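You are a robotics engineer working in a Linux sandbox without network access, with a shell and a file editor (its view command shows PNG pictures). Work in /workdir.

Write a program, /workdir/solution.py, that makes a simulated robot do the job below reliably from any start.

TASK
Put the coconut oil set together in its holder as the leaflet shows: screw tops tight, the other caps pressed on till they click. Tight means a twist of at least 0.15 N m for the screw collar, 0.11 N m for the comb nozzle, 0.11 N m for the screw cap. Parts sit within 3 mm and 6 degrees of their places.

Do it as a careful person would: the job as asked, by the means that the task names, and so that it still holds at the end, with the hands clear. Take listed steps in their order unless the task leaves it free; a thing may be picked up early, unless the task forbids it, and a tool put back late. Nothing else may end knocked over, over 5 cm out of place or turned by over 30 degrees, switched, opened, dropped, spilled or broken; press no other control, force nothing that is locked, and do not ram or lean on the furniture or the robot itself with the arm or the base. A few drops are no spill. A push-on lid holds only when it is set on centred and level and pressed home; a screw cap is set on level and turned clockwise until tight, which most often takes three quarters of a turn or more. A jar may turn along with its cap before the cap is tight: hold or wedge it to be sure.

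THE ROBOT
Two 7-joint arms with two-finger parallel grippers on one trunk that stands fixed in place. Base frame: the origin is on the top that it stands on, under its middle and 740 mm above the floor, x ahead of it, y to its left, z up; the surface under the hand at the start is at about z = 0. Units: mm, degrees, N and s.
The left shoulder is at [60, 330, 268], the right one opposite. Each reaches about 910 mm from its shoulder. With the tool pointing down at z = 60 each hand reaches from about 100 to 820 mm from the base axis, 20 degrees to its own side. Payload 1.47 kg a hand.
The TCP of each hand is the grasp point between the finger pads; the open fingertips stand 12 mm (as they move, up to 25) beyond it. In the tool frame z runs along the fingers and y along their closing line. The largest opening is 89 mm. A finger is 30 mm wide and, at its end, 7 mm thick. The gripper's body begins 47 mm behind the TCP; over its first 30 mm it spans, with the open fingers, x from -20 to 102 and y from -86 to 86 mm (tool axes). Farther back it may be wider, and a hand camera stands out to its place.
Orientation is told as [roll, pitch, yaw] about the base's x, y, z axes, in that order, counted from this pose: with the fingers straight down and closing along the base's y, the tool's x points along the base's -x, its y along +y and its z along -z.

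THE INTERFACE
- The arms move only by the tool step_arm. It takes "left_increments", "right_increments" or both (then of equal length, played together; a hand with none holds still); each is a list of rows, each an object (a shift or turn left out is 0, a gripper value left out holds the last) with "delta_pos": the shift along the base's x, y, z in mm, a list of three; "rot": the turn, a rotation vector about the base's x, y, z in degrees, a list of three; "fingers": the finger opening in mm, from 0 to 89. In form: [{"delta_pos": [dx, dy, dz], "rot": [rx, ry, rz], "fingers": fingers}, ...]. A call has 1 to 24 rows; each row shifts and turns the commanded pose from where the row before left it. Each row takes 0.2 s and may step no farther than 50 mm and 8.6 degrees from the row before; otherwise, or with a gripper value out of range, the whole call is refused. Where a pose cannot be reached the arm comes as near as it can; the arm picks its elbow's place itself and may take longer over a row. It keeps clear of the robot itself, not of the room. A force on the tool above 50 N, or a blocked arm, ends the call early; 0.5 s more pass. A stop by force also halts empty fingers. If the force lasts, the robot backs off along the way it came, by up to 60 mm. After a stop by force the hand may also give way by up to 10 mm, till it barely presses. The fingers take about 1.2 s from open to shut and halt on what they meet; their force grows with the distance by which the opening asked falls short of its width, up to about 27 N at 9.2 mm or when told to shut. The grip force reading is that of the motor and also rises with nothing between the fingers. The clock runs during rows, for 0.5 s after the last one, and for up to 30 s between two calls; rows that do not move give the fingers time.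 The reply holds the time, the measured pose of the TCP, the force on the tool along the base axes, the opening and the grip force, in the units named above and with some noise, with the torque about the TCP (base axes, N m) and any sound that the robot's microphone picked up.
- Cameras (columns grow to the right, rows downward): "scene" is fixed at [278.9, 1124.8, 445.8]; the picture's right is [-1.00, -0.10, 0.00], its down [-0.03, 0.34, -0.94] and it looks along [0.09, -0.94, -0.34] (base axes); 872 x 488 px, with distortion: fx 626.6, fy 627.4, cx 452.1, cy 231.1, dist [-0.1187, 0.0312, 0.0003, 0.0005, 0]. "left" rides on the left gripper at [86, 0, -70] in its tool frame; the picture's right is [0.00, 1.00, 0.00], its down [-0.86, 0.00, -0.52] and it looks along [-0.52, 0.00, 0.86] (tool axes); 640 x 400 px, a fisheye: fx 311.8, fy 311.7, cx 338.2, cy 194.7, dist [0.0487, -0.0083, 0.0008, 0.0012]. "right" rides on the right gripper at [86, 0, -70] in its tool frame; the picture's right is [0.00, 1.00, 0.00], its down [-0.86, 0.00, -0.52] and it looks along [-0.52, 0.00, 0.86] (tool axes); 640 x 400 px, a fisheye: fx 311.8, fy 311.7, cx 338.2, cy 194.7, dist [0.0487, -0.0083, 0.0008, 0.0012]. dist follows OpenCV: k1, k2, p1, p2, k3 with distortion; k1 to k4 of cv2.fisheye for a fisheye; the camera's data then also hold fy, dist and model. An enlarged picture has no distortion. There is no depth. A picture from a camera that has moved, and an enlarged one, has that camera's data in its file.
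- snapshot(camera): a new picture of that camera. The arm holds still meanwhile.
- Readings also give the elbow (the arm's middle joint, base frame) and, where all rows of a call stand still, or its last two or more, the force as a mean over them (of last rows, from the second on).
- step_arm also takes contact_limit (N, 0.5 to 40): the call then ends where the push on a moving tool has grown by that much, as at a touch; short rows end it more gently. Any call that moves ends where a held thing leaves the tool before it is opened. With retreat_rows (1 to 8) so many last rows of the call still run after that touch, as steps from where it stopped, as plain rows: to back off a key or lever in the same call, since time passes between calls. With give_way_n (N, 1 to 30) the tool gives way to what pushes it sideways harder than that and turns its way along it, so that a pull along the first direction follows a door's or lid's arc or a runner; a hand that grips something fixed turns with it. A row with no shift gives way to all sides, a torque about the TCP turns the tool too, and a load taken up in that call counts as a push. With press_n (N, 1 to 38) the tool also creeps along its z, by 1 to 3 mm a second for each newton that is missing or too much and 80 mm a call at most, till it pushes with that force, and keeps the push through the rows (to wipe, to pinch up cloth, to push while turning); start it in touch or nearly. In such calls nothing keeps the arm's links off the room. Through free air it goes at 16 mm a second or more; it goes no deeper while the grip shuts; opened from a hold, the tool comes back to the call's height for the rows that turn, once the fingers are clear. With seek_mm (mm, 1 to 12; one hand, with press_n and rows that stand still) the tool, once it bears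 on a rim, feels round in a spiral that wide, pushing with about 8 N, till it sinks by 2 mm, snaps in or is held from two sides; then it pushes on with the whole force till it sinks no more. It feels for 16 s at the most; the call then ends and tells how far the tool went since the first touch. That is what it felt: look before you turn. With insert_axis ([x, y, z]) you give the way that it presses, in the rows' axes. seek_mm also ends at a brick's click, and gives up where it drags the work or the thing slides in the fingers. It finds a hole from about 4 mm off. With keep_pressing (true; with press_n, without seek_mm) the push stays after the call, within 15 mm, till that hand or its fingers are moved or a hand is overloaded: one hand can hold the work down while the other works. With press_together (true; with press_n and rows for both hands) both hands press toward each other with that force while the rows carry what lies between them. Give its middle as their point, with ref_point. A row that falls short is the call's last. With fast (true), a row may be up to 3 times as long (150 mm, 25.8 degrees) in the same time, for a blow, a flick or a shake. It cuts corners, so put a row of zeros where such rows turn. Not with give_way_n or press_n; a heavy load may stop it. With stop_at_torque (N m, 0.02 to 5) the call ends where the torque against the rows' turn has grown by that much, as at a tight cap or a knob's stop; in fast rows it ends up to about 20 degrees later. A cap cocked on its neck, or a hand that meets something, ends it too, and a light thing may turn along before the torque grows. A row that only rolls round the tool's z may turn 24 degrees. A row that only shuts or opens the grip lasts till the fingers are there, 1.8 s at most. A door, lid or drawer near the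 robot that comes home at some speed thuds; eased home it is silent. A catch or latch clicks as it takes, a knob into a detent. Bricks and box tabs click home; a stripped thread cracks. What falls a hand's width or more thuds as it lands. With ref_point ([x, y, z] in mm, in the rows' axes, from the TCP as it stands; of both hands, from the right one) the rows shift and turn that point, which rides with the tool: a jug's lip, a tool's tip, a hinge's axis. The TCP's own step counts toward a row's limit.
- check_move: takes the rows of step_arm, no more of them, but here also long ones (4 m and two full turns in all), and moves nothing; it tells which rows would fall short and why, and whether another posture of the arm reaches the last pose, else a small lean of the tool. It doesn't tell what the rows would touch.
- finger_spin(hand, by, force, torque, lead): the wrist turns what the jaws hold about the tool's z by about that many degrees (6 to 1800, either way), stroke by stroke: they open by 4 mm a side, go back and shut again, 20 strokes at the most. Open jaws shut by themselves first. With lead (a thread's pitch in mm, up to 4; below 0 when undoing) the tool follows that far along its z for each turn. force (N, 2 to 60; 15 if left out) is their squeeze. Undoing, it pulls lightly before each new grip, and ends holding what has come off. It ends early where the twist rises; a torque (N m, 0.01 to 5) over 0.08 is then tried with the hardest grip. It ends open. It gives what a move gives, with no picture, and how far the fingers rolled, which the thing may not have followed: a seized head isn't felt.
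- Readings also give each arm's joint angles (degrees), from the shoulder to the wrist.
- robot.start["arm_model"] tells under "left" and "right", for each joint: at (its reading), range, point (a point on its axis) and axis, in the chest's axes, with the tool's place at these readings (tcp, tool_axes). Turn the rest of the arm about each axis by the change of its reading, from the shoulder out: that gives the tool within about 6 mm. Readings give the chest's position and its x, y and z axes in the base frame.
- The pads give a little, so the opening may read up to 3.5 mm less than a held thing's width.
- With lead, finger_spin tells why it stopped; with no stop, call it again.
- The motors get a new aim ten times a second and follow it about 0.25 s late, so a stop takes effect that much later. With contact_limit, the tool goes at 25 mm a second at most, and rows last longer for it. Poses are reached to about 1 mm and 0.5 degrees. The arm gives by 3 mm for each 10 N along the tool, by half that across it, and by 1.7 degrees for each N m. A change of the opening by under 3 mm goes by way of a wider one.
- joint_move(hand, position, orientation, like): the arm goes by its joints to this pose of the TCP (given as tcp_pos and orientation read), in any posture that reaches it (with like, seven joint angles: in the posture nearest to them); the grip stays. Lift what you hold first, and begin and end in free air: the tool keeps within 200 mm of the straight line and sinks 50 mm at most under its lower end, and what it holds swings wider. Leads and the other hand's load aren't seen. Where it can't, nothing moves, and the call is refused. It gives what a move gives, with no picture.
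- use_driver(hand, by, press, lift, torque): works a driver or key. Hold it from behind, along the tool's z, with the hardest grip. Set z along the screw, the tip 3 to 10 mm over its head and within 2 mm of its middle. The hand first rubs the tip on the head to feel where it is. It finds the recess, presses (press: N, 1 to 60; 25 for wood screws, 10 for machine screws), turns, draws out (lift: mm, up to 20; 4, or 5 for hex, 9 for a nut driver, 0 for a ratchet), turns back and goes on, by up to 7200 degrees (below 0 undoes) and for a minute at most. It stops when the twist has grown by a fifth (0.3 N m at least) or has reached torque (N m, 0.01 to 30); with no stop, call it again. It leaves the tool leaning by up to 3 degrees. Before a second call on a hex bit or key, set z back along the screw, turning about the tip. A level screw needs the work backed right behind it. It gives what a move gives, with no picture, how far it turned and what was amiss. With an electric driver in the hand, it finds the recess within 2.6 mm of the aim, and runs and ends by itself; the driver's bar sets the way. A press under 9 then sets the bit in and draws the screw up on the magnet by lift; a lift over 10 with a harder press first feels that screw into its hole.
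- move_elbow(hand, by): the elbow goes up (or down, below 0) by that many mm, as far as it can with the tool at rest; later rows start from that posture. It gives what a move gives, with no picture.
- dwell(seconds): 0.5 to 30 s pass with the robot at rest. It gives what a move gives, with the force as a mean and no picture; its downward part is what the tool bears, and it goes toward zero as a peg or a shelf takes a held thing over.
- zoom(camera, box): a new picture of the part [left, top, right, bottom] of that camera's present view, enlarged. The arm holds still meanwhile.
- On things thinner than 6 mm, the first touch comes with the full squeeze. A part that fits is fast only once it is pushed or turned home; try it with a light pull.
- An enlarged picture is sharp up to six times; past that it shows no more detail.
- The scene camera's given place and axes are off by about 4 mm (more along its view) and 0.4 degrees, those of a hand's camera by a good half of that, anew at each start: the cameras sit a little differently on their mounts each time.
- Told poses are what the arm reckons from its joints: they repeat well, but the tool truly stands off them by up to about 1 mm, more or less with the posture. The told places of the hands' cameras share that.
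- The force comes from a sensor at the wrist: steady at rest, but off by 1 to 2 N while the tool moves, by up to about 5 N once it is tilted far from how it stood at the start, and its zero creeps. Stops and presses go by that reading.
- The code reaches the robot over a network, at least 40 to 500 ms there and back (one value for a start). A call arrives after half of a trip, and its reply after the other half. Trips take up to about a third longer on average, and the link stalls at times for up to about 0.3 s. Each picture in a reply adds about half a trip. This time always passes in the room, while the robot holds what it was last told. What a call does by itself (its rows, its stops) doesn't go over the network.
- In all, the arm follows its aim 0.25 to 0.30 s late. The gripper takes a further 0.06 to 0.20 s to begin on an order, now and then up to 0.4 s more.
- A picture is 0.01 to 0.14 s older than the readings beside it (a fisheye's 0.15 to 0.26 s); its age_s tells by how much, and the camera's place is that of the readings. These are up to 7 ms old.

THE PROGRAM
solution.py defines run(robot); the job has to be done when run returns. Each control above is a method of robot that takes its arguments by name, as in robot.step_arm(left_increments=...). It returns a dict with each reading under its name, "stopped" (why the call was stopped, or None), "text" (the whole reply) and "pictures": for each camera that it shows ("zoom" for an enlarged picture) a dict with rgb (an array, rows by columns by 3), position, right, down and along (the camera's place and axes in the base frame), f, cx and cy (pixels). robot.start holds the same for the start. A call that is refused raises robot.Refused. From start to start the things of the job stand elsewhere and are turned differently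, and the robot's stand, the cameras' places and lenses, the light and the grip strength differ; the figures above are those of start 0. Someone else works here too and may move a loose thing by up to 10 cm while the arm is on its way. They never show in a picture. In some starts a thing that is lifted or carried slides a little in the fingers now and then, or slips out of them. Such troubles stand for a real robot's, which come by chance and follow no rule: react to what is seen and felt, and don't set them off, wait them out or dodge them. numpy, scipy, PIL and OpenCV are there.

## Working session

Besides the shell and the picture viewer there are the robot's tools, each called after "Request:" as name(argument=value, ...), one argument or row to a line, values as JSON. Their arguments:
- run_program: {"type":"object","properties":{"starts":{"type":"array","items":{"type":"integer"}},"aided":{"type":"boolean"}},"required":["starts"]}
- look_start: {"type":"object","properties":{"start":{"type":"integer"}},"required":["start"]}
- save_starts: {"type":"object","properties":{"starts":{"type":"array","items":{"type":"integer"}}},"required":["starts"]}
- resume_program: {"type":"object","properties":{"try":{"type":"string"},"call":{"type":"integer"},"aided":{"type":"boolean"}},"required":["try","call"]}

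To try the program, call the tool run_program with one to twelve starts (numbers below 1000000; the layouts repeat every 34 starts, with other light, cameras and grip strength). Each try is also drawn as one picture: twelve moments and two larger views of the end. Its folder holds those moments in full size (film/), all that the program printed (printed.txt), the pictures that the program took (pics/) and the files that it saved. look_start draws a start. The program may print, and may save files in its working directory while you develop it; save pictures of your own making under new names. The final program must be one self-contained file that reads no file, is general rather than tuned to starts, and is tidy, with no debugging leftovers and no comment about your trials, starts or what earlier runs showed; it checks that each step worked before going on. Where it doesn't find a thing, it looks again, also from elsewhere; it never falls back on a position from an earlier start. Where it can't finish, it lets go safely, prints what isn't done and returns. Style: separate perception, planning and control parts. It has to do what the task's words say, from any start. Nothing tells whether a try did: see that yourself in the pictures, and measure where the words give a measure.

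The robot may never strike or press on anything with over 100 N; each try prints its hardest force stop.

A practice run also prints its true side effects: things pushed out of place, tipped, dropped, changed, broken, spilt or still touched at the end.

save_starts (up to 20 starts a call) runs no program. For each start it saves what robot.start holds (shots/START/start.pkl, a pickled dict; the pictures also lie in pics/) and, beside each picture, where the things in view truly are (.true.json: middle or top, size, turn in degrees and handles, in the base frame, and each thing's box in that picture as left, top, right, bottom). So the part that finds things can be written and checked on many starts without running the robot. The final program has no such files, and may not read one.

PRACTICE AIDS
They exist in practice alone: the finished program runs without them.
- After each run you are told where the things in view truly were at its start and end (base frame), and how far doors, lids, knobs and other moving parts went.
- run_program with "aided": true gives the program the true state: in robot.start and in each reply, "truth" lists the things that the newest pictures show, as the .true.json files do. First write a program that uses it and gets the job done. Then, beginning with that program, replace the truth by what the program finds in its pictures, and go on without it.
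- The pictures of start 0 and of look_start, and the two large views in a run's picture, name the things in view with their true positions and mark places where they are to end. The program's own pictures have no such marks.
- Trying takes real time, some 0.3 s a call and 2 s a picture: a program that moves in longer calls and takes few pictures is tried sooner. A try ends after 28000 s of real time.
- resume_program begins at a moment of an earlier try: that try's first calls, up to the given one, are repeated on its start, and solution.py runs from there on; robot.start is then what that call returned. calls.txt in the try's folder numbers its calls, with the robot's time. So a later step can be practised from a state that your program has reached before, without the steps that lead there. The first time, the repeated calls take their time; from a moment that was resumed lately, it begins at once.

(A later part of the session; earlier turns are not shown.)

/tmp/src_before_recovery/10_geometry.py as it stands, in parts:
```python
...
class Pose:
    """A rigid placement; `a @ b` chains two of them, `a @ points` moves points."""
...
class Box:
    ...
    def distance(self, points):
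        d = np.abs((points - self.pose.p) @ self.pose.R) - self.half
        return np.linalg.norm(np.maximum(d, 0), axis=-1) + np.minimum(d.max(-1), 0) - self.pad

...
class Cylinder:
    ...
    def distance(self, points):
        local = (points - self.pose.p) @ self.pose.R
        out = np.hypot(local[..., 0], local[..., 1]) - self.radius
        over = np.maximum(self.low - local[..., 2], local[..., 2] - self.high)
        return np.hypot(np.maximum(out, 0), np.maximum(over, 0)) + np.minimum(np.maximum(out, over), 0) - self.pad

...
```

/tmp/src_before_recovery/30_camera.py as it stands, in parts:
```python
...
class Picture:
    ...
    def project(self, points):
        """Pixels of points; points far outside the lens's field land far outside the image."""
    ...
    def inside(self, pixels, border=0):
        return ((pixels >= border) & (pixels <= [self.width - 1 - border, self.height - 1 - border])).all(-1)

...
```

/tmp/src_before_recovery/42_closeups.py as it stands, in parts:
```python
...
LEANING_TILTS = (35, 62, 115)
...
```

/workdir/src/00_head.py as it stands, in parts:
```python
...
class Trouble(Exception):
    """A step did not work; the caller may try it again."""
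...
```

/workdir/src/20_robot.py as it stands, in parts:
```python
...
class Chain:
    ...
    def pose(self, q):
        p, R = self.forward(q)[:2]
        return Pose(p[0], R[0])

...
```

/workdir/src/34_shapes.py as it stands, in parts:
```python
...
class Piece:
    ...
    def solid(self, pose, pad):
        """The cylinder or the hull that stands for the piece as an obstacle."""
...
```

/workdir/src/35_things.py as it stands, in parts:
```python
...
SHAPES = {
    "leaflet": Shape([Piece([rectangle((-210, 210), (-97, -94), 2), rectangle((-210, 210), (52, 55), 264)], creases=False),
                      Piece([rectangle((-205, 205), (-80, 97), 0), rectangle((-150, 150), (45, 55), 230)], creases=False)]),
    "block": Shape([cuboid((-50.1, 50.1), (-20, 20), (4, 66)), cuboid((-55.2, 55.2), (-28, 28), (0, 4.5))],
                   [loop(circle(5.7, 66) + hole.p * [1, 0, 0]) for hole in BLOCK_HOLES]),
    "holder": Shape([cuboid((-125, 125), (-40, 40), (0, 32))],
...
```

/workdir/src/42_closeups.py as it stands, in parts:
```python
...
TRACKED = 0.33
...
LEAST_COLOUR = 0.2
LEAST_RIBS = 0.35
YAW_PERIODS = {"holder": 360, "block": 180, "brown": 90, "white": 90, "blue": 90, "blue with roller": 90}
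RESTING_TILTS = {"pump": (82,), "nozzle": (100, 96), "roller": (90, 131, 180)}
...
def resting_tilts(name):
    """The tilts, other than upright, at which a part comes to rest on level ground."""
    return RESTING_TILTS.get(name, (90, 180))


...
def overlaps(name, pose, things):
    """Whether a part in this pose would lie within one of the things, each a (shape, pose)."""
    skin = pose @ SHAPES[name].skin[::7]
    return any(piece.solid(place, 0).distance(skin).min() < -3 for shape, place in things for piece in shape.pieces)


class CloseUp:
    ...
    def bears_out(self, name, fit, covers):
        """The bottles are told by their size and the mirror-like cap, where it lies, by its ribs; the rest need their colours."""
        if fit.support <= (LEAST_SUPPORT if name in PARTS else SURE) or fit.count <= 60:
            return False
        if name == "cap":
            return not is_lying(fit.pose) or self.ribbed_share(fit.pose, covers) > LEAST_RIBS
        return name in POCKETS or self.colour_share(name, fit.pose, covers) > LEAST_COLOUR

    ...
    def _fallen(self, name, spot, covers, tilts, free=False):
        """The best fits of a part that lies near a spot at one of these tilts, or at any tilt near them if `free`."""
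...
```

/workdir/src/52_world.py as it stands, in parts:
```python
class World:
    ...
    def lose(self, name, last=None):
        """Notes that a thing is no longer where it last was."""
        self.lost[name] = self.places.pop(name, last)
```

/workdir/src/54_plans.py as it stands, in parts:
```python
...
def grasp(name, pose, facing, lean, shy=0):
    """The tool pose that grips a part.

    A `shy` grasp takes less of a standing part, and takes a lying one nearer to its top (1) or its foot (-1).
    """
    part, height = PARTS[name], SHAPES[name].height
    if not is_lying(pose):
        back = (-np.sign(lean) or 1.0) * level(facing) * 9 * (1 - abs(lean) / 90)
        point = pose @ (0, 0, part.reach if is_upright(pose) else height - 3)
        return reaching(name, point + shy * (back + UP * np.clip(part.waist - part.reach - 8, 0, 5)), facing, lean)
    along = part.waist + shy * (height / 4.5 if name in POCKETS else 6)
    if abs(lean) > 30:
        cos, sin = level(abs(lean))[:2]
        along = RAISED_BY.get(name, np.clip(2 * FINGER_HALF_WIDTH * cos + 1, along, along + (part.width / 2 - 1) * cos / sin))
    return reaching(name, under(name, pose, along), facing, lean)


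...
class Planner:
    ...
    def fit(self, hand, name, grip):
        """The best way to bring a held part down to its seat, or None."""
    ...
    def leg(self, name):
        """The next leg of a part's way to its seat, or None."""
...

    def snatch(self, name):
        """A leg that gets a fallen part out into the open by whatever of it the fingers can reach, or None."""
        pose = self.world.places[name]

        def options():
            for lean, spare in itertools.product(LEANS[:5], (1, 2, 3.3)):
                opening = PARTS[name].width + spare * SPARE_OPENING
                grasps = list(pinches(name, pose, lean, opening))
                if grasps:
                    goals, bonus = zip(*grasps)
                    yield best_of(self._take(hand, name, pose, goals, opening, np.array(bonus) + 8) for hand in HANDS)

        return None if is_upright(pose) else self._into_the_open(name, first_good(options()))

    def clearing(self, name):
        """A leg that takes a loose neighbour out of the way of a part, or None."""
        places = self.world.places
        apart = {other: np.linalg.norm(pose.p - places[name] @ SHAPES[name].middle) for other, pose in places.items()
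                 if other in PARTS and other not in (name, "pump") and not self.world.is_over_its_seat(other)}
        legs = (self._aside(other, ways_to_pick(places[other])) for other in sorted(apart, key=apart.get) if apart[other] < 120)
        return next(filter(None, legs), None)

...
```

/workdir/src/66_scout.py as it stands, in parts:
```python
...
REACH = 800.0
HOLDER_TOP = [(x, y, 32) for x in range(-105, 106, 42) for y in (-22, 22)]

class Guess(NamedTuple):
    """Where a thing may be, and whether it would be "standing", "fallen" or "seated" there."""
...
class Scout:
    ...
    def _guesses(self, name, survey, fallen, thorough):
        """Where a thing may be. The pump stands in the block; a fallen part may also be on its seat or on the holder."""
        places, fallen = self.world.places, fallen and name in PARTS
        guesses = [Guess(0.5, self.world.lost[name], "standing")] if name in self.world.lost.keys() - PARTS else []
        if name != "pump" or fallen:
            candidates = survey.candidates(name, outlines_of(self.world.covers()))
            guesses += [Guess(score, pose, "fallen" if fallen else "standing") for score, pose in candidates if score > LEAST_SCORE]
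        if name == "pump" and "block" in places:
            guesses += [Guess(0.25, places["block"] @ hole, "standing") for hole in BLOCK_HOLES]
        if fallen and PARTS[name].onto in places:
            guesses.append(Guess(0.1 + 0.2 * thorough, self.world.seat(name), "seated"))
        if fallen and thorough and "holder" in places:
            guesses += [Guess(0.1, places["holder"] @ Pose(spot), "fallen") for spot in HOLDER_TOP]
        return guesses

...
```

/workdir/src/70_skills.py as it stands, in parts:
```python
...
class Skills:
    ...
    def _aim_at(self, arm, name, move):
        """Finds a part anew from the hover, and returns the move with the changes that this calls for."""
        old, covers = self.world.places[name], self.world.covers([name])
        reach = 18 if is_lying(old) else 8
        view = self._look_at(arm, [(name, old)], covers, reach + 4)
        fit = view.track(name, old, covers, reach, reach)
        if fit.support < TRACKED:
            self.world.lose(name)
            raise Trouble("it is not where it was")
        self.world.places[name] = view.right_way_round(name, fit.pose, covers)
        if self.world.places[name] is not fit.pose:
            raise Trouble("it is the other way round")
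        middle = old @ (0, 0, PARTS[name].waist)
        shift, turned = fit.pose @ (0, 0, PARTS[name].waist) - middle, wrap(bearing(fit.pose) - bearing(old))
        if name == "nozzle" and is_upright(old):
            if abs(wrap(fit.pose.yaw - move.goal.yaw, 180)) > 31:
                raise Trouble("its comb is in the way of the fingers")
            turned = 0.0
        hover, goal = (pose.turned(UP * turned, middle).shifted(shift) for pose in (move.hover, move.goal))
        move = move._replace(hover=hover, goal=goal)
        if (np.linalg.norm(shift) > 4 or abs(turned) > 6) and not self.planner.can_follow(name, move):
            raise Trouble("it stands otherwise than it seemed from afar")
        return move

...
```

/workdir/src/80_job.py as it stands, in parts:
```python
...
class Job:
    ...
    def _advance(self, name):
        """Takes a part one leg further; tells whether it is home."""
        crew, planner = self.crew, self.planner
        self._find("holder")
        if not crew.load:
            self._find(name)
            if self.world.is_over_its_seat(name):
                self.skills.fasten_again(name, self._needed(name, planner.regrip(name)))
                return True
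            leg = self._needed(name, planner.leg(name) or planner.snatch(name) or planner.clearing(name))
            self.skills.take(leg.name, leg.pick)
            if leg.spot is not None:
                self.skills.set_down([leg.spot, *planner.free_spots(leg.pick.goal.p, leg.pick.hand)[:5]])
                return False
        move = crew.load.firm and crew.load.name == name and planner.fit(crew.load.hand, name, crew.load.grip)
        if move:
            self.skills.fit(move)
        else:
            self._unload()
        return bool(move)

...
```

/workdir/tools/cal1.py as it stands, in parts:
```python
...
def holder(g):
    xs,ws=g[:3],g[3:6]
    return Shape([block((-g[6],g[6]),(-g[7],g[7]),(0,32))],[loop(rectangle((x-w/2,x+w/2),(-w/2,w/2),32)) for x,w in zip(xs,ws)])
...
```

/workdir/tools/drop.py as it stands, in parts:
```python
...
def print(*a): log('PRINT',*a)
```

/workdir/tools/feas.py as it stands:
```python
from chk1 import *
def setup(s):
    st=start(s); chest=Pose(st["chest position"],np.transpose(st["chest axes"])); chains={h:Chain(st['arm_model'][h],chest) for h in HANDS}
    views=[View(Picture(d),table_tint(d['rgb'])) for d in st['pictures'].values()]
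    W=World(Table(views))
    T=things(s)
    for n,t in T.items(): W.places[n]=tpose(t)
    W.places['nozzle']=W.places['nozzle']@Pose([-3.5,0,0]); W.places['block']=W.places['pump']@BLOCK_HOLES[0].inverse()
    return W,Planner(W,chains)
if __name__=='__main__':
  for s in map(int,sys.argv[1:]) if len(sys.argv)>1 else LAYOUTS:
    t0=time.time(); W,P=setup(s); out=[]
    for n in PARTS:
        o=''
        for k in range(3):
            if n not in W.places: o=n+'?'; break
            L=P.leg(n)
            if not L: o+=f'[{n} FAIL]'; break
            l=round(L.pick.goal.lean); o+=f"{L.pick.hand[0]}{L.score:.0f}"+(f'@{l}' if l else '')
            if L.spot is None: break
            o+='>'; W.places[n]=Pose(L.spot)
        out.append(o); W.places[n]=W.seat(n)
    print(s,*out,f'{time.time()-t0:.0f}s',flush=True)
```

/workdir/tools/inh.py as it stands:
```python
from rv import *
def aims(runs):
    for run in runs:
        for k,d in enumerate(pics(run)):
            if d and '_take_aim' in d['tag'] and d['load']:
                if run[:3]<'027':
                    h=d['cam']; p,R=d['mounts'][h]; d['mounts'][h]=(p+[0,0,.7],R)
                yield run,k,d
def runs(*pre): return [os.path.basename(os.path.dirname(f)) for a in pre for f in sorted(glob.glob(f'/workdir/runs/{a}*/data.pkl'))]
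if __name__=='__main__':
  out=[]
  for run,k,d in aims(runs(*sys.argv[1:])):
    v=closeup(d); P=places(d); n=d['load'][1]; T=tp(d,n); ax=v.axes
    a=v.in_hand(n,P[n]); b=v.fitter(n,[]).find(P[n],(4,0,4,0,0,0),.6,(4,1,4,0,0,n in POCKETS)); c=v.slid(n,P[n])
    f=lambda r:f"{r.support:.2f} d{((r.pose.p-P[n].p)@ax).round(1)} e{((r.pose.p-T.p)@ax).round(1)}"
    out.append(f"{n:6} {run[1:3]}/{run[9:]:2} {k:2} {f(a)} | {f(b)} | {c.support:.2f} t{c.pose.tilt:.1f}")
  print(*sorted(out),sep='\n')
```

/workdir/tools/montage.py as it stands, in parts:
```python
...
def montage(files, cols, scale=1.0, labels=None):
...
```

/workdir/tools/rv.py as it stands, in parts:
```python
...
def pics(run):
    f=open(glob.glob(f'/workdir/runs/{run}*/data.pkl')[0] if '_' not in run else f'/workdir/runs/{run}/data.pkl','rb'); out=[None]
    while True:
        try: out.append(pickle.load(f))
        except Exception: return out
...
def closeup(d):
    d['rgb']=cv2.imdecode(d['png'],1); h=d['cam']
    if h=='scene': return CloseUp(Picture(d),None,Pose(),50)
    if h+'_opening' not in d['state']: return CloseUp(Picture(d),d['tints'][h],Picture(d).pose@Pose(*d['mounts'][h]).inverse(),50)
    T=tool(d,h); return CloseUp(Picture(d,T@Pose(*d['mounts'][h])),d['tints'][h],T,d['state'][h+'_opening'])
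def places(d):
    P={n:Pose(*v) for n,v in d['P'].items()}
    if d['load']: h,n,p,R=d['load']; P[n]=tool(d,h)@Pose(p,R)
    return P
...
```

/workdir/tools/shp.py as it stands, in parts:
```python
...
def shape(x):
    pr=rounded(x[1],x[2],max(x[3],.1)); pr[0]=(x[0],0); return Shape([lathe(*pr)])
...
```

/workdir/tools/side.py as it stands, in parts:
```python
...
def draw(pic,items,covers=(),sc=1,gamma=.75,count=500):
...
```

View /workdir/view/a.png

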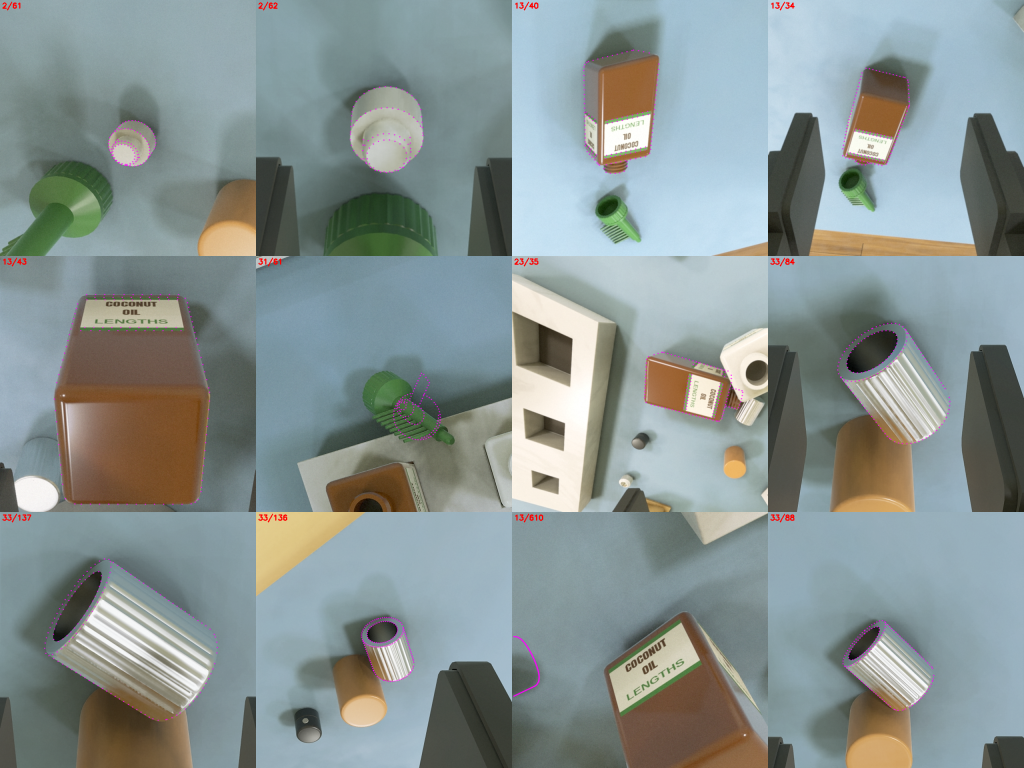

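```bash
cd /workdir && cat > /tmp/t.py <<'E'
import sys; sys.path.insert(0,'/workdir/tools')
from inh import *
ims=[];labs=[]
D=pics('030_start31')
for k in range(55,75):
    d=D[k]
    if '_close_up' not in d['tag']: continue
    n='nozzle'; v=closeup(d); cov=[(SHAPES[m],p) for m,p in places(d).items() if m!=n]
    c=np.array(d['T'][n]['centre'])
    if not v.picture.inside(v.picture.project(c),100): continue
    print(k,d['T'][n])
    fs=v._fallen(n,np.r_[c[:2]+[3,-2],0],cov,resting_tilts(n)[:1]+LEANING_TILTS,free=True)
    for f in sorted(fs,key=lambda f:-f.weight)[:3]:
        skin=f.pose@SHAPES[n].skin[::7]
        print(f'  {f.support:.2f}/{f.count} t{f.pose.tilt:.0f}',(f.pose@SHAPES[n].middle-c).round(1),round(min(piece.solid(place,0).distance(skin).min() for shape,place in cov for piece in shape.pieces),1))
        ims.append(draw(v.picture,[(SHAPES[n],f.pose)],v.hand,count=150)); labs.append(f'{k}')
cv2.imwrite('/workdir/view/a.png',montage(ims[:6],3,.5,labs))
E
rm -f view/a.png; cd tools; python3 /tmp/t.py
```

```text
59 {'name': 'comb nozzle', 'centre': [354.0, -134.0, 35.0], 'size': [34.0, 27.0, 72.0], 'yaw': 137.0, 'tilt': 50, 'foot_top_z': [-5.0, 75.0]}
  0.58/210 t50 [ 0.4 -1.   0.5] 1.3
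  0.23/72 t36 [-22.1 -14.5   3.1] -15.9
  0.23/32 t34 [-21.3 -15.    4.3] -15.8
61 {'name': 'comb nozzle', 'centre': [354.0, -134.0, 35.0], 'size': [34.0, 27.0, 72.0], 'yaw': 137.0, 'tilt': 50, 'foot_top_z': [-5.0, 75.0]}
  0.34/215 t37 [1.2 2.9 3.4] 5.5
  0.22/178 t120 [  0.3  -5.9 -17.9] -12.2
  0.18/165 t118 [ -5.2  -5.3 -15.8] -15.4
70 {'name': 'comb nozzle', 'centre': [354.0, -134.0, 35.0], 'size': [34.0, 27.0, 72.0], 'yaw': 137.0, 'tilt': 50, 'foot_top_z': [-5.0, 75.0]}
  0.55/234 t49 [-0.1 -2.9 -2.1] -4.0
  0.54/234 t49 [-0.1 -3.  -2.2] -4.2
  0.53/235 t48 [ 0.  -2.9 -1.8] -4.2
73 {'name': 'comb nozzle', 'centre': [354.0, -134.0, 35.0], 'size': [34.0, 27.0, 72.0], 'yaw': 137.0, 'tilt': 50, 'foot_top_z': [-5.0, 75.0]}
  0.53/249 t51 [ 0.4 -1.3  0. ] 0.6
  0.53/249 t52 [ 0.9 -1.3 -0.2] 0.4
  0.39/248 t38 [-2.2  1.7  2.7] 2.4
```

```bash
cd /workdir && grep -h "_aim_at\|track<_grip" runs/0{29,30,33,34}*/log.txt | grep "fit " | sed -E 's/.*fit (\w+) .*sup ([0-9.]+)\/([0-9]+).*/\3 \2 \1/' | sort -n | head -14 | tr '\n' ';'; python3 - <<'E'
import sys
sys.path.insert(0,'/workdir/tools'); from ed import *
p='src/42_closeups.py'
sub(p,'.min() < -3 for','.min() < -5 for')
sub(p,'LEAST_RIBS = 0.35\n','LEAST_RIBS = 0.45\nFEWEST_EDGES = 60\n')
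sub(p,'or fit.count <= 60:','or fit.count <= FEWEST_EDGES:')
p='src/54_plans.py'
sub(p,'else height - 3)\n','else min(height - 3, 40))\n')
sub(p,'''    def clearing(self, name):
        """A leg that takes a loose neighbour out of the way of a part, or None."""''','''    def clearing(self, name, within):
        """A leg that takes a loose neighbour, `within` so many mm of a part, out of its way, or None."""''')
sub(p,'if apart[other] < 120)','if apart[other] < within)')
sub(p,'''    def snatch(self, name):''','''    def next_leg(self, name):
        """What to pick up next so as to get a part nearer to its seat, or None."""
        return self.leg(name) or self.clearing(name, 50) or self.snatch(name) or self.clearing(name, 120)

    def snatch(self, name):''')
sub('src/80_job.py','planner.leg(name) or planner.snatch(name) or planner.clearing(name))','planner.next_leg(name))')
p='src/66_scout.py'
sub(p,'HOLDER_TOP = [(x, y, 32) for x in range(-105, 106, 42) for y in (-22, 22)]','PERCHES = {"holder": [(x, y, 32) for x in range(-105, 106, 42) for y in (-22, 22)], "block": [(x, 0, 66) for x in (-34, 0, 34)]}')
sub(p,'''        if fallen and thorough and "holder" in places:
            guesses += [Guess(0.1, places["holder"] @ Pose(spot), "fallen") for spot in HOLDER_TOP]
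''','''        if fallen and thorough:
            guesses += [Guess(0.1, places[thing] @ Pose(spot), "fallen") for thing in PERCHES if thing in places for spot in PERCHES[thing]]
''')
sub(p,'may also be on its seat or on the holder."""','may also be on its seat or on top of a thing."""')
sub('src/70_skills.py','''        if fit.support < TRACKED:
            self.world.lose(name)
            raise Trouble("it is not where it was")''','''        if fit.support < TRACKED or fit.count < FEWEST_EDGES:
            self.world.lose(name)
            raise Trouble("it is not where it was")''')
E
grep -n "clearing\|snatch" tools/*.py; cat tools/lying.py
```

```text
18 0.00 cap;31 0.97 cap;33 0.62 pump;49 0.65 cap;78 0.95 button;105 0.77 cap;129 0.67 pump;129 0.68 pump;129 0.68 pump;129 0.68 pump;129 0.70 pump;130 0.65 pump;130 0.65 pump;130 0.65 pump;tools/lying.py:20:            if not L: L=P.snatch(n); o+='S'*bool(L)
tools/lying.py:21:            L=L or P.clearing(n)
"""offline: every part lying / inverted at random spots (rolled against things if NEAR) -> legs"""
from feas import *
rng=np.random.default_rng(int(sys.argv[1])); NEAR=os.environ.get('NEAR')
for s in map(int,sys.argv[2:]):
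    W,P=setup(s); out=[]; t0=time.time()
    for n in PARTS:
        if n not in W.places: W.places[n]=W.seat(n); continue
        a,b=W.places[n].p,W.seat(n).p
        sol=[pc.solid(p,0) for m,p in W.places.items() if m!=n for pc in SHAPES[m].pieces]
        for _ in range(3000):
            spot=a+(b-a)*rng.uniform()+np.r_[rng.normal(0,60 if NEAR else 30,2),0]; spot[2]=0
            att=attitudes(n,resting_tilts(n)); att+=[turn([0,180,0])]*3*(180 in resting_tilts(n))
            pose=resting(n,spot,turn(UP*rng.uniform(0,360))@att[rng.integers(len(att))])
            e=SHAPES[n].edges[::3]; pts=pose@np.linspace(e[:,0],e[:,1],5).reshape(-1,3)
            d=min(min(so.distance(pts).min() for so in sol),min(so.distance(pts).min()+5 for so in P.stand))
            if d>0 and (not NEAR or d<2): break
        W.places[n]=pose; o=n[:3]+('^' if is_inverted(pose) else '')+':'
        for k in range(7):
            L=P.leg(n)
            if not L: L=P.snatch(n); o+='S'*bool(L)
            L=L or P.clearing(n)
            if not L:
                pose=W.places[n]; mid=pose@SHAPES[n].middle
                D={m:min(pc.solid(p,0).distance(mid) for pc in SHAPES[m].pieces) for m,p in W.places.items() if m!=n}; D['stand']=min(so.distance(mid) for so in P.stand)
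                o+='FAIL['+','.join(f'{m[:4]}{D[m]:.0f}' for m in sorted(D,key=D.get)[:2])+']'; break
            o+=(L.name[:3] if L.name!=n else '')+f'{round(L.pick.goal.lean)}'
            if L.spot is None: break
            grip=L.pick.goal.inverse()@W.places[L.name]; m=first_good(P.set_down(L.pick.hand,L.name,grip,sp) for sp in [L.spot,*P.free_spots(L.pick.goal.p,L.pick.hand)[:5]])
            if not m: o+='NOPUT'; break
            q=m.goal@grip; h=lowest(L.name,q); o+=f'({h:.0f})>' if h>1.5 else '>'
            W.places[L.name]=q.shifted(-UP*h)
        else: o+='LOOP'
        out+=[o]*('FAIL' in o or 'LOOP' in o or 'NOPUT' in o or bool(os.environ.get('V'))); W.places[n]=W.seat(n)
    print(s,*out,f'{time.time()-t0:.0f}s',flush=True)
```

```bash
cd /workdir && grep -B3 -A4 "fit pump track<_aim_at.*0.62/33" runs/0{29,30,33,34}*/log.txt | sed -E 's/ o\[[^]]*\]//; s/ +/ /g' | cut -c1-190; sed -i 's/L=P.leg(n)$/L=P.leg(n) or P.clearing(n,50)/; s/L or P.clearing(n)$/L or P.clearing(n,120)/' tools/lying.py
```

```text
runs/033_start28/log.txt-160 280s joint r _hop<joints<_reach p[ 470.9 -335.2 148.2] F[ 0.4 -0.3 -0.3] Mz -0.02 w 26.0 dq 0
runs/033_start28/log.txt-161 284s step_ r line<_hovering<__enter__ p[ 471. -335.5 64.3] F[ 0.5 -0.1 -0.4] Mz -0.02 w 26.0
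runs/033_start28/log.txt-162 0s zoom r look<_look_at<_aim_at pic50
runs/033_start28/log.txt: fit pump track<_aim_at<_grip sup 0.62/33 d[-6.1 -5.1 0. ] r[ 0. -0. 6.6] true[-33.6 24.9 12.5]
runs/033_start28/log.txt-163 287s step_ r line<_grip<take p[ 464.9 -340.3 26. ] F[ 0.5 -0.3 -0.2] Mz -0.02 w 26.0
runs/033_start28/log.txt- TRUTH moved pump [ 501. -364. 7.] -> [ 509. -363. 10.] [-12.0, 31.0] 37.0
runs/033_start28/log.txt-164 288s step_ r fingers<_grip<take p[ 465.5 -340.1 27.7] F[-0.1 0.1 1.8] Mz -0.02 w 0.0
runs/033_start28/log.txt- TRUTH moved pump [ 509. -363. 10.] -> [ 491. -376. 7.] [-11.0, 25.0] -170.0
```

```bash
cd /workdir && cat src/00_head.py src/10_geometry.py src/20_robot.py; sed -n 1,59p src/34_shapes.py
```

```text
"""Puts the coconut oil set together in its holder."""

import contextlib
import copy
import functools
import itertools
from typing import NamedTuple

import cv2
import numpy as np
from scipy import ndimage
from scipy.spatial import ConvexHull
from scipy.spatial.transform import Rotation


class Trouble(Exception):
    """A step did not work; the caller may try it again."""


class Blocked(Trouble):
    """An arm did not get to where it was to go."""


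class Refusal(Trouble):
    """The robot would not carry out a call, and nothing has moved."""


class DeadEnd(Exception):
    """There is nothing left to try."""


# ======================================================================================
# Geometry
# ======================================================================================

UP = np.array([0.0, 0.0, 1.0])
FINGERS_DOWN = np.diag([-1.0, 1.0, -1.0])


def unit(v):
    v = np.asarray(v, float)
    return v / (np.linalg.norm(v, axis=-1, keepdims=True) + 1e-12)


def wrap(angle, period=360.0):
    return (angle + period / 2) % period - period / 2


def heading(v):
    return np.degrees(np.arctan2(v[..., 1], v[..., 0]))


def level(angle):
    """The horizontal unit vector with this heading."""
    return np.array([np.cos(np.radians(angle)), np.sin(np.radians(angle)), 0.0])


COMPASS = np.array([level(a) for a in range(0, 360, 30)])


def turn(vector):
    """The rotation matrix of a rotation vector in degrees."""
    return Rotation.from_rotvec(vector, degrees=True).as_matrix()


def turn_vector(matrix):
    return Rotation.from_matrix(matrix).as_rotvec(degrees=True)


class Pose:
    """A rigid placement; `a @ b` chains two of them, `a @ points` moves points."""

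    def __init__(self, p=(0, 0, 0), R=None):
        self.p = np.array(p, float)
        self.R = np.eye(3) if R is None else np.array(R, float)

    @classmethod
    def upright(cls, p, yaw=0.0):
        return cls(p, turn(UP * yaw))

    @classmethod
    def tool(cls, p, facing, lean=0.0):
        """Fingers down with the camera towards `facing`; a lean > 0 lifts the camera."""
        return cls(p, turn(UP * (facing + 180)) @ turn([0, lean, 0]) @ FINGERS_DOWN)

    @classmethod
    def from_reading(cls, position, orientation):
        return cls(position, Rotation.from_euler("xyz", orientation, degrees=True).as_matrix() @ FINGERS_DOWN)

    def reading(self):
        return self.p.tolist(), Rotation.from_matrix(self.R @ FINGERS_DOWN).as_euler("xyz", degrees=True).tolist()

    def __matmul__(self, other):
        if isinstance(other, Pose):
            return Pose(self.R @ other.p + self.p, self.R @ other.R)
        return np.asarray(other, float) @ self.R.T + self.p

    def inverse(self):
        return Pose(-self.R.T @ self.p, self.R.T)

    def shifted(self, by):
        return Pose(self.p + by, self.R)

    def turned(self, vector, about):
        rotation = turn(vector)
        return Pose(about + rotation @ (self.p - about), rotation @ self.R)

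    @property
    def yaw(self):
        return float(heading(self.R[:, 0]))

    @property
    def lean(self):
        """Of a tool pose: by how much the camera's side is lifted."""
        return float(np.degrees(np.arcsin(np.clip(self.R[2, 0], -1, 1))))

    @property
    def tilt(self):
        return float(np.degrees(np.arccos(np.clip(self.R[2, 2], -1, 1))))


class Box:
    """A box that stands on its pose's origin."""

    def __init__(self, pose, size, pad=0.0):
        self.half = np.array(size, float) / 2
        self.pose, self.pad = pose @ Pose(UP * self.half[2]), pad

    def distance(self, points):
        d = np.abs((points - self.pose.p) @ self.pose.R) - self.half
        return np.linalg.norm(np.maximum(d, 0), axis=-1) + np.minimum(d.max(-1), 0) - self.pad

    def outline(self):
        return self.pose @ (np.array(list(itertools.product((-1, 0, 1), repeat=3))) * self.half)


class Cylinder:
    """A cylinder round its pose's z, between two heights."""

    def __init__(self, pose, radius, low, high, pad=0.0):
        self.pose, self.radius, self.low, self.high, self.pad = pose, radius, low, high, pad

    def distance(self, points):
        local = (points - self.pose.p) @ self.pose.R
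        out = np.hypot(local[..., 0], local[..., 1]) - self.radius
        over = np.maximum(self.low - local[..., 2], local[..., 2] - self.high)
        return np.hypot(np.maximum(out, 0), np.maximum(over, 0)) + np.minimum(np.maximum(out, over), 0) - self.pad

    def outline(self):
        return self.pose @ (np.linspace(UP * self.low, UP * self.high, 3)[:, None] + self.radius * COMPASS).reshape(-1, 3)


class Capsule:
    def __init__(self, a, b, radius, pad=0.0):
        self.a, self.b, self.radius, self.pad = np.array(a, float), np.array(b, float), radius, pad

    def distance(self, points):
        return segment_distance(points, self.a, self.b) - self.radius - self.pad

    def outline(self):
        ball = unit([v for v in itertools.product((-1, 0, 1), repeat=3) if any(v)]) * self.radius
        return (np.linspace(self.a, self.b, 5)[:, None] + ball).reshape(-1, 3)


class Hull:
    """The convex hull of some corners."""

    def __init__(self, corners, pad=0.0):
        self.corners, self.pad = np.array(corners, float), pad
        self.faces = np.unique(ConvexHull(self.corners).equations.round(6), axis=0)

    def distance(self, points):
        return (points @ self.faces[:, :3].T + self.faces[:, 3]).max(-1) - self.pad

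    def outline(self):
        return np.linspace(self.corners[:, None], self.corners, 5).reshape(-1, 3)


class Wall:
    """All that lies beyond a plane."""

    def __init__(self, normal, offset):
        self.normal, self.offset = normal, offset

    def distance(self, points):
        return self.offset - points @ self.normal


def segment_distance(points, a, b):
    along, offset = b - a, points - a
    share = np.clip((offset * along).sum(-1) / ((along * along).sum(-1) + 1e-9), 0, 1)
    return np.linalg.norm(offset - share[..., None] * along, axis=-1)


# ======================================================================================
# The robot's own shape and kinematics
# ======================================================================================

HANDS = ("left", "right")
FULL_OPENING = 89.0
HALF_OPEN = 50.0
EMPTY = 2.0
PALM = -48.0
FINGER_HALF_WIDTH = 15.0
SELF_GAP = 12.0
COLUMN_GAP = 19.0
STAND_GAP = 5.0
JOINT_STIFFNESS = np.array([550, 1200, 1000, 800, 500, 800, 500]) * 1000.0
TOOL_SOFTNESS = np.array([0.15, 0.15, 0.3])


def fingertip(opening):
    """How far the fingertips stand beyond the TCP; they swing on 55 mm links."""
    return float(np.sqrt(55.0 ** 2 - (opening / 2 - 9.0) ** 2) - 30.0)


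@functools.lru_cache(maxsize=None)
def hand_balls(opening):
    """Balls (x, y, z, radius) that fill the gripper, in the tool frame."""
    tip, half = fingertip(opening), opening / 2
    pivot = np.array([half + 14, tip - 46])
    knuckle = np.array([np.interp(opening, [0, 40, 60, 89], [44, 62, 69, 78]),
                        np.interp(opening, [0, 40, 60, 89], [-42, -50, -57, -69])])
    balls = []
    for side in (-1, 1):
        balls += [(x, side * (half + 3.5), tip - z, 3.5) for x in (-12, -6, 0, 6, 12) for z in (3.5, 9)]
        balls += [(x, side * (half + 7.5), tip - z, 7.5) for x in (-9, 0, 9) for z in (17, 27, 37, 46)]
        balls += [(0, side * y, z, 10) for y, z in np.linspace(pivot, knuckle, 4)[1:]]
        balls += [(0, side * (knuckle[0] + 45) / 2, (knuckle[1] - 85) / 2, 10)]
        balls += [(x, side * y, PALM - 10, 10) for x in (-14, 14) for y in (8, 25, 42)]
        balls += [(0, side * 26, -80, 28), (0, side * 20, -105, 34), (0, side * 13, -132, 38)]
        balls += [(-43, side * 7, z, 18) for z in (-96, -112)] + [(0, side * 44, -172, 14)]
    balls += [(0, 0, z, 40) for z in (-160, -190, -220, -250)] + [(93, 0, -85, 19)]
    balls += [(x, 0, z, 8) for x, z in np.linspace((42, -125), (78, -100), 4)]
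    return np.array(balls, float)


def stand_solids(shoulders):
    """The mast between the arms and the arms' fixed columns."""
    mast = Pose((0, 10, 0))
    solids = [Cylinder(mast, 52, 0, 52, STAND_GAP), Cylinder(mast, 40, 0, 80, STAND_GAP),
              Box(mast.shifted([-20, 0, 76]), (194, 66, 26), STAND_GAP),
              Cylinder(mast.shifted([-80, 0, 0]), 38, 76, 114, STAND_GAP),
              Capsule((-12, 10, 98), (-230, 10, 990), 20, SELF_GAP)]
    for x, y, _ in shoulders:
        foot = Pose((x, y, 0))
        solids += [Cylinder(foot, 49, 0, 230, STAND_GAP), Cylinder(foot, 64, 0, 12, STAND_GAP),
                   Box(foot.shifted([-75, 0, 5]), (64, 56, 38), STAND_GAP)]
    return solids


class Chain:
    """One arm's kinematics; joint angles come in batches, one posture a row."""

    def __init__(self, model, chest):
        self.at = np.array(model["at"], float)
        self.low, self.high = np.array(model["range"], float).T
        self.points = chest @ model["point"]
        self.axes = unit(model["axis"]) @ chest.R.T
        self.tool = chest @ Pose(model["tcp"], Rotation.from_matrix(np.transpose(model["tool_axes"])).as_matrix())
        self.skews = np.array([np.cross(np.eye(3), axis) for axis in self.axes])
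        self.shoulder = self.points[0]
        self.sense = float(np.sign(self.axes[0, 2]))

    def forward(self, q):
        """The tool's positions and axes, and a point on and the axis of every joint."""
        angles = np.radians(np.atleast_2d(q) - self.at)[..., None, None]
        R, t = np.tile(np.eye(3), (len(angles), 1, 1)), np.zeros((len(angles), 3))
        points, axes = [], []
        for i, skew in enumerate(self.skews):
            points.append(R @ self.points[i] + t)
            axes.append(R @ self.axes[i])
            R = R @ (np.eye(3) + np.sin(angles[:, i]) * skew + (1 - np.cos(angles[:, i])) * (skew @ skew))
            t = points[-1] - R @ self.points[i]
        return R @ self.tool.p + t, R @ self.tool.R, np.stack(points, 1), np.stack(axes, 1)

    def pose(self, q):
        p, R = self.forward(q)[:2]
        return Pose(p[0], R[0])

    def solve(self, p, R, seeds, rounds=25):
        """The postures nearest to the seeds that bring the tool to p and R, and which do."""
        q = np.array(np.atleast_2d(seeds), float)
        for done in range(rounds + 1):
            at, axes_now, points, axes = self.forward(q)
            miss = np.c_[(p - at) / 300, Rotation.from_matrix(R @ axes_now.transpose(0, 2, 1)).as_rotvec()]
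            reached = np.linalg.norm(miss, axis=1) < 1e-3
            if done == rounds or reached.all():
                return q, reached
            J = np.concatenate([np.cross(axes, at[:, None] - points) / 300, axes], 2)
            step = np.degrees(J @ np.linalg.solve(J.transpose(0, 2, 1) @ J + 2e-4 * np.eye(6), miss[..., None]))[..., 0]
            q = np.clip(q + step * np.minimum(1, 20 / (np.abs(step).max(1, keepdims=True) + 1e-9)),
                        self.low + 4, self.high - 4)

    def give(self, q, force):
        """How far a force on the tool shifts (mm) and turns (degrees) it."""
        at, R, points, axes = (v[0] for v in self.forward(q))
        levers = np.cross(axes, at - points)
        bends = levers @ force / JOINT_STIFFNESS
        return bends @ levers + R @ (force @ R * TOOL_SOFTNESS), np.degrees(bends @ axes)

    def seed(self, pose, swing=0.0):
        """A first guess with the elbow up, or swung to one side."""
        wrist = pose.p - 247 * pose.R[:, 2] - self.shoulder
        azimuth = heading(wrist)
        outward, rise = np.hypot(*wrist[:2]) - 76, wrist[2]
        span = np.clip(np.hypot(outward, rise), 150, 640)
        lean = 90 - np.degrees(np.arctan2(rise, outward) + np.arccos((298 ** 2 + span ** 2 - 351 ** 2) / (596 * span)))
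        bend = 180 - np.degrees(np.arccos((298 ** 2 + 351 ** 2 - span ** 2) / (596 * 351)))
        q = np.array([0, lean - 10, 0, min(bend + 23, 176), 0, 167 - lean - bend, 0], float)
        facing = heading(np.cross(pose.R[:, 1], -UP))
        q[[0, 2, 6]] = self.sense * np.array([wrap(azimuth + swing), -swing, -wrap(facing - azimuth)])
        return np.clip(q, self.low + 4, self.high - 4)

    def links(self, q):
        """The tool's positions and axes, and the links as capsules (ends, ends, radii), shoulder first."""
        p, R, points, axes = self.forward(q)
        shoulder, elbow, wrist = points[:, 0], points[:, 3], points[:, 4]
        side, hinge, nod = self.sense * axes[:, 1], self.sense * axes[:, 3], axes[:, 5]
        upper, fore = unit(points[:, 2] - shoulder), axes[:, 4]
        fore = fore * np.sign(((wrist - elbow) * fore).sum(1, keepdims=True))
        corners = [shoulder - 16 * side, shoulder + 65 * side, shoulder + 65 * side + 110 * upper,
                   shoulder + 110 * upper, shoulder + 200 * upper - 15 * hinge, elbow + 8 * hinge,
                   elbow - 80 * hinge, wrist - 270 * fore - 10 * hinge, wrist - 130 * fore, wrist - 28 * nod,
                   wrist + 28 * nod, p - 247 * R[:, :, 2]]
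        radii = np.array([52, 52, 50, 48, 48, 48, 50, 44, 44, 43, 41], float)
        corners = np.stack(corners, 1)
        return p, R, (corners[:, :-1], corners[:, 1:], radii)

    def link_solids(self, q):
        starts, ends, radii = self.links(q)[2]
        return [Capsule(a, b, r, SELF_GAP) for a, b, r in zip(starts[0], ends[0], radii)]

    def solids(self, q, opening):
        """The whole arm in one posture, as an obstacle."""
        tool = self.pose(q)
        wide = max(52.0, opening / 2 + 45)
        hand = [((0, 0, -247), (0, 0, -80), 54), ((40, 0, -125), (93, 0, -85), 20), ((0, 0, -80), (0, 0, 10), 25),
                ((0, 25 - wide, -55), (0, wide - 25, -55), 28)]
        hand += [((0, y, -40), (0, y, 10), 18) for y in (-opening / 2 - 7, opening / 2 + 7)]
        return self.link_solids(q) + [Capsule(tool @ a, tool @ b, r, SELF_GAP) for a, b, r in hand]


# ======================================================================================
# Perception: shapes and their edges
# ======================================================================================

ROUND = 48


def circle(radius, z):
    angles = np.linspace(0, 2 * np.pi, ROUND, endpoint=False)
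    return np.c_[radius * np.cos(angles), radius * np.sin(angles), np.full(ROUND, z)]


def rectangle(x, y, z, rounding=0.0):
    """A ring of corners; x and y are (from, to)."""
    corners = []
    for k, (cx, cy) in enumerate(((x[1], y[1]), (x[0], y[1]), (x[0], y[0]), (x[1], y[0]))):
        middle = np.array([cx, cy, z]) - rounding * np.sqrt(2) * level(90 * k + 45)
        corners += [middle + rounding * level(90 * k + a) for a in (np.linspace(0, 90, 5) if rounding else (0,))]
    return np.array(corners)


def lathe(*profile):
    """A convex solid of revolution from (radius, height) pairs, bottom first."""
    return Piece([circle(r, z) for r, z in profile])


def cuboid(x, y, z, creases=True):
    return Piece([rectangle(x, y, height) for height in z], creases)


class Piece:
    """A convex solid spanned by rings of corners, with its edges and the faces beside them."""

    def __init__(self, rings, creases=True):
        self.rings = rings = np.array(rings, float)
        after = np.roll(rings, -1, 1)
        sides = unit(np.cross(after[1:] - rings[:-1], rings[1:] - after[:-1]))
        ends = [unit(np.cross(rings[k], after[k]).sum(0)) * sign for k, sign in ((0, -1), (-1, 1))]
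        faces = np.concatenate([np.broadcast_to(ends[0], rings[:1].shape), sides, np.broadcast_to(ends[1], rings[:1].shape)])
        self.edges = np.concatenate([np.stack([rings, after, faces[:-1], faces[1:]], 2),
                                     np.stack([rings[:-1], rings[1:], np.roll(sides, 1, 1), sides], 2)]).reshape(-1, 4, 3)
        self.sharp = creases & ((self.edges[:, 2] * self.edges[:, 3]).sum(1) < 0.8)
        self.normals = np.vstack([sides.reshape(-1, 3), ends])
        self.offsets = (self.normals * np.vstack([rings[:-1].reshape(-1, 3), rings[0, 0], rings[-1, 0]])).sum(1)
        self.middle = (rings.max((0, 1)) + rings.min((0, 1))) / 2
        self.reach = np.linalg.norm(rings - self.middle, axis=2).max()

    def solid(self, pose, pad):
        """The cylinder or the hull that stands for the piece as an obstacle."""
        corners = self.rings.reshape(-1, 3)
        low, high = corners.min(0), corners.max(0)
        if self.rings.shape[1] == ROUND:
            return Cylinder(pose, high[0], low[2], high[2], pad)
        if self.rings.shape[1] == 4 and np.ptp(self.rings[..., :2], axis=0).any():
            return Hull(pose @ corners, pad)
        return Box(pose @ Pose([*self.middle[:2], low[2]]), high - low, pad)
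```

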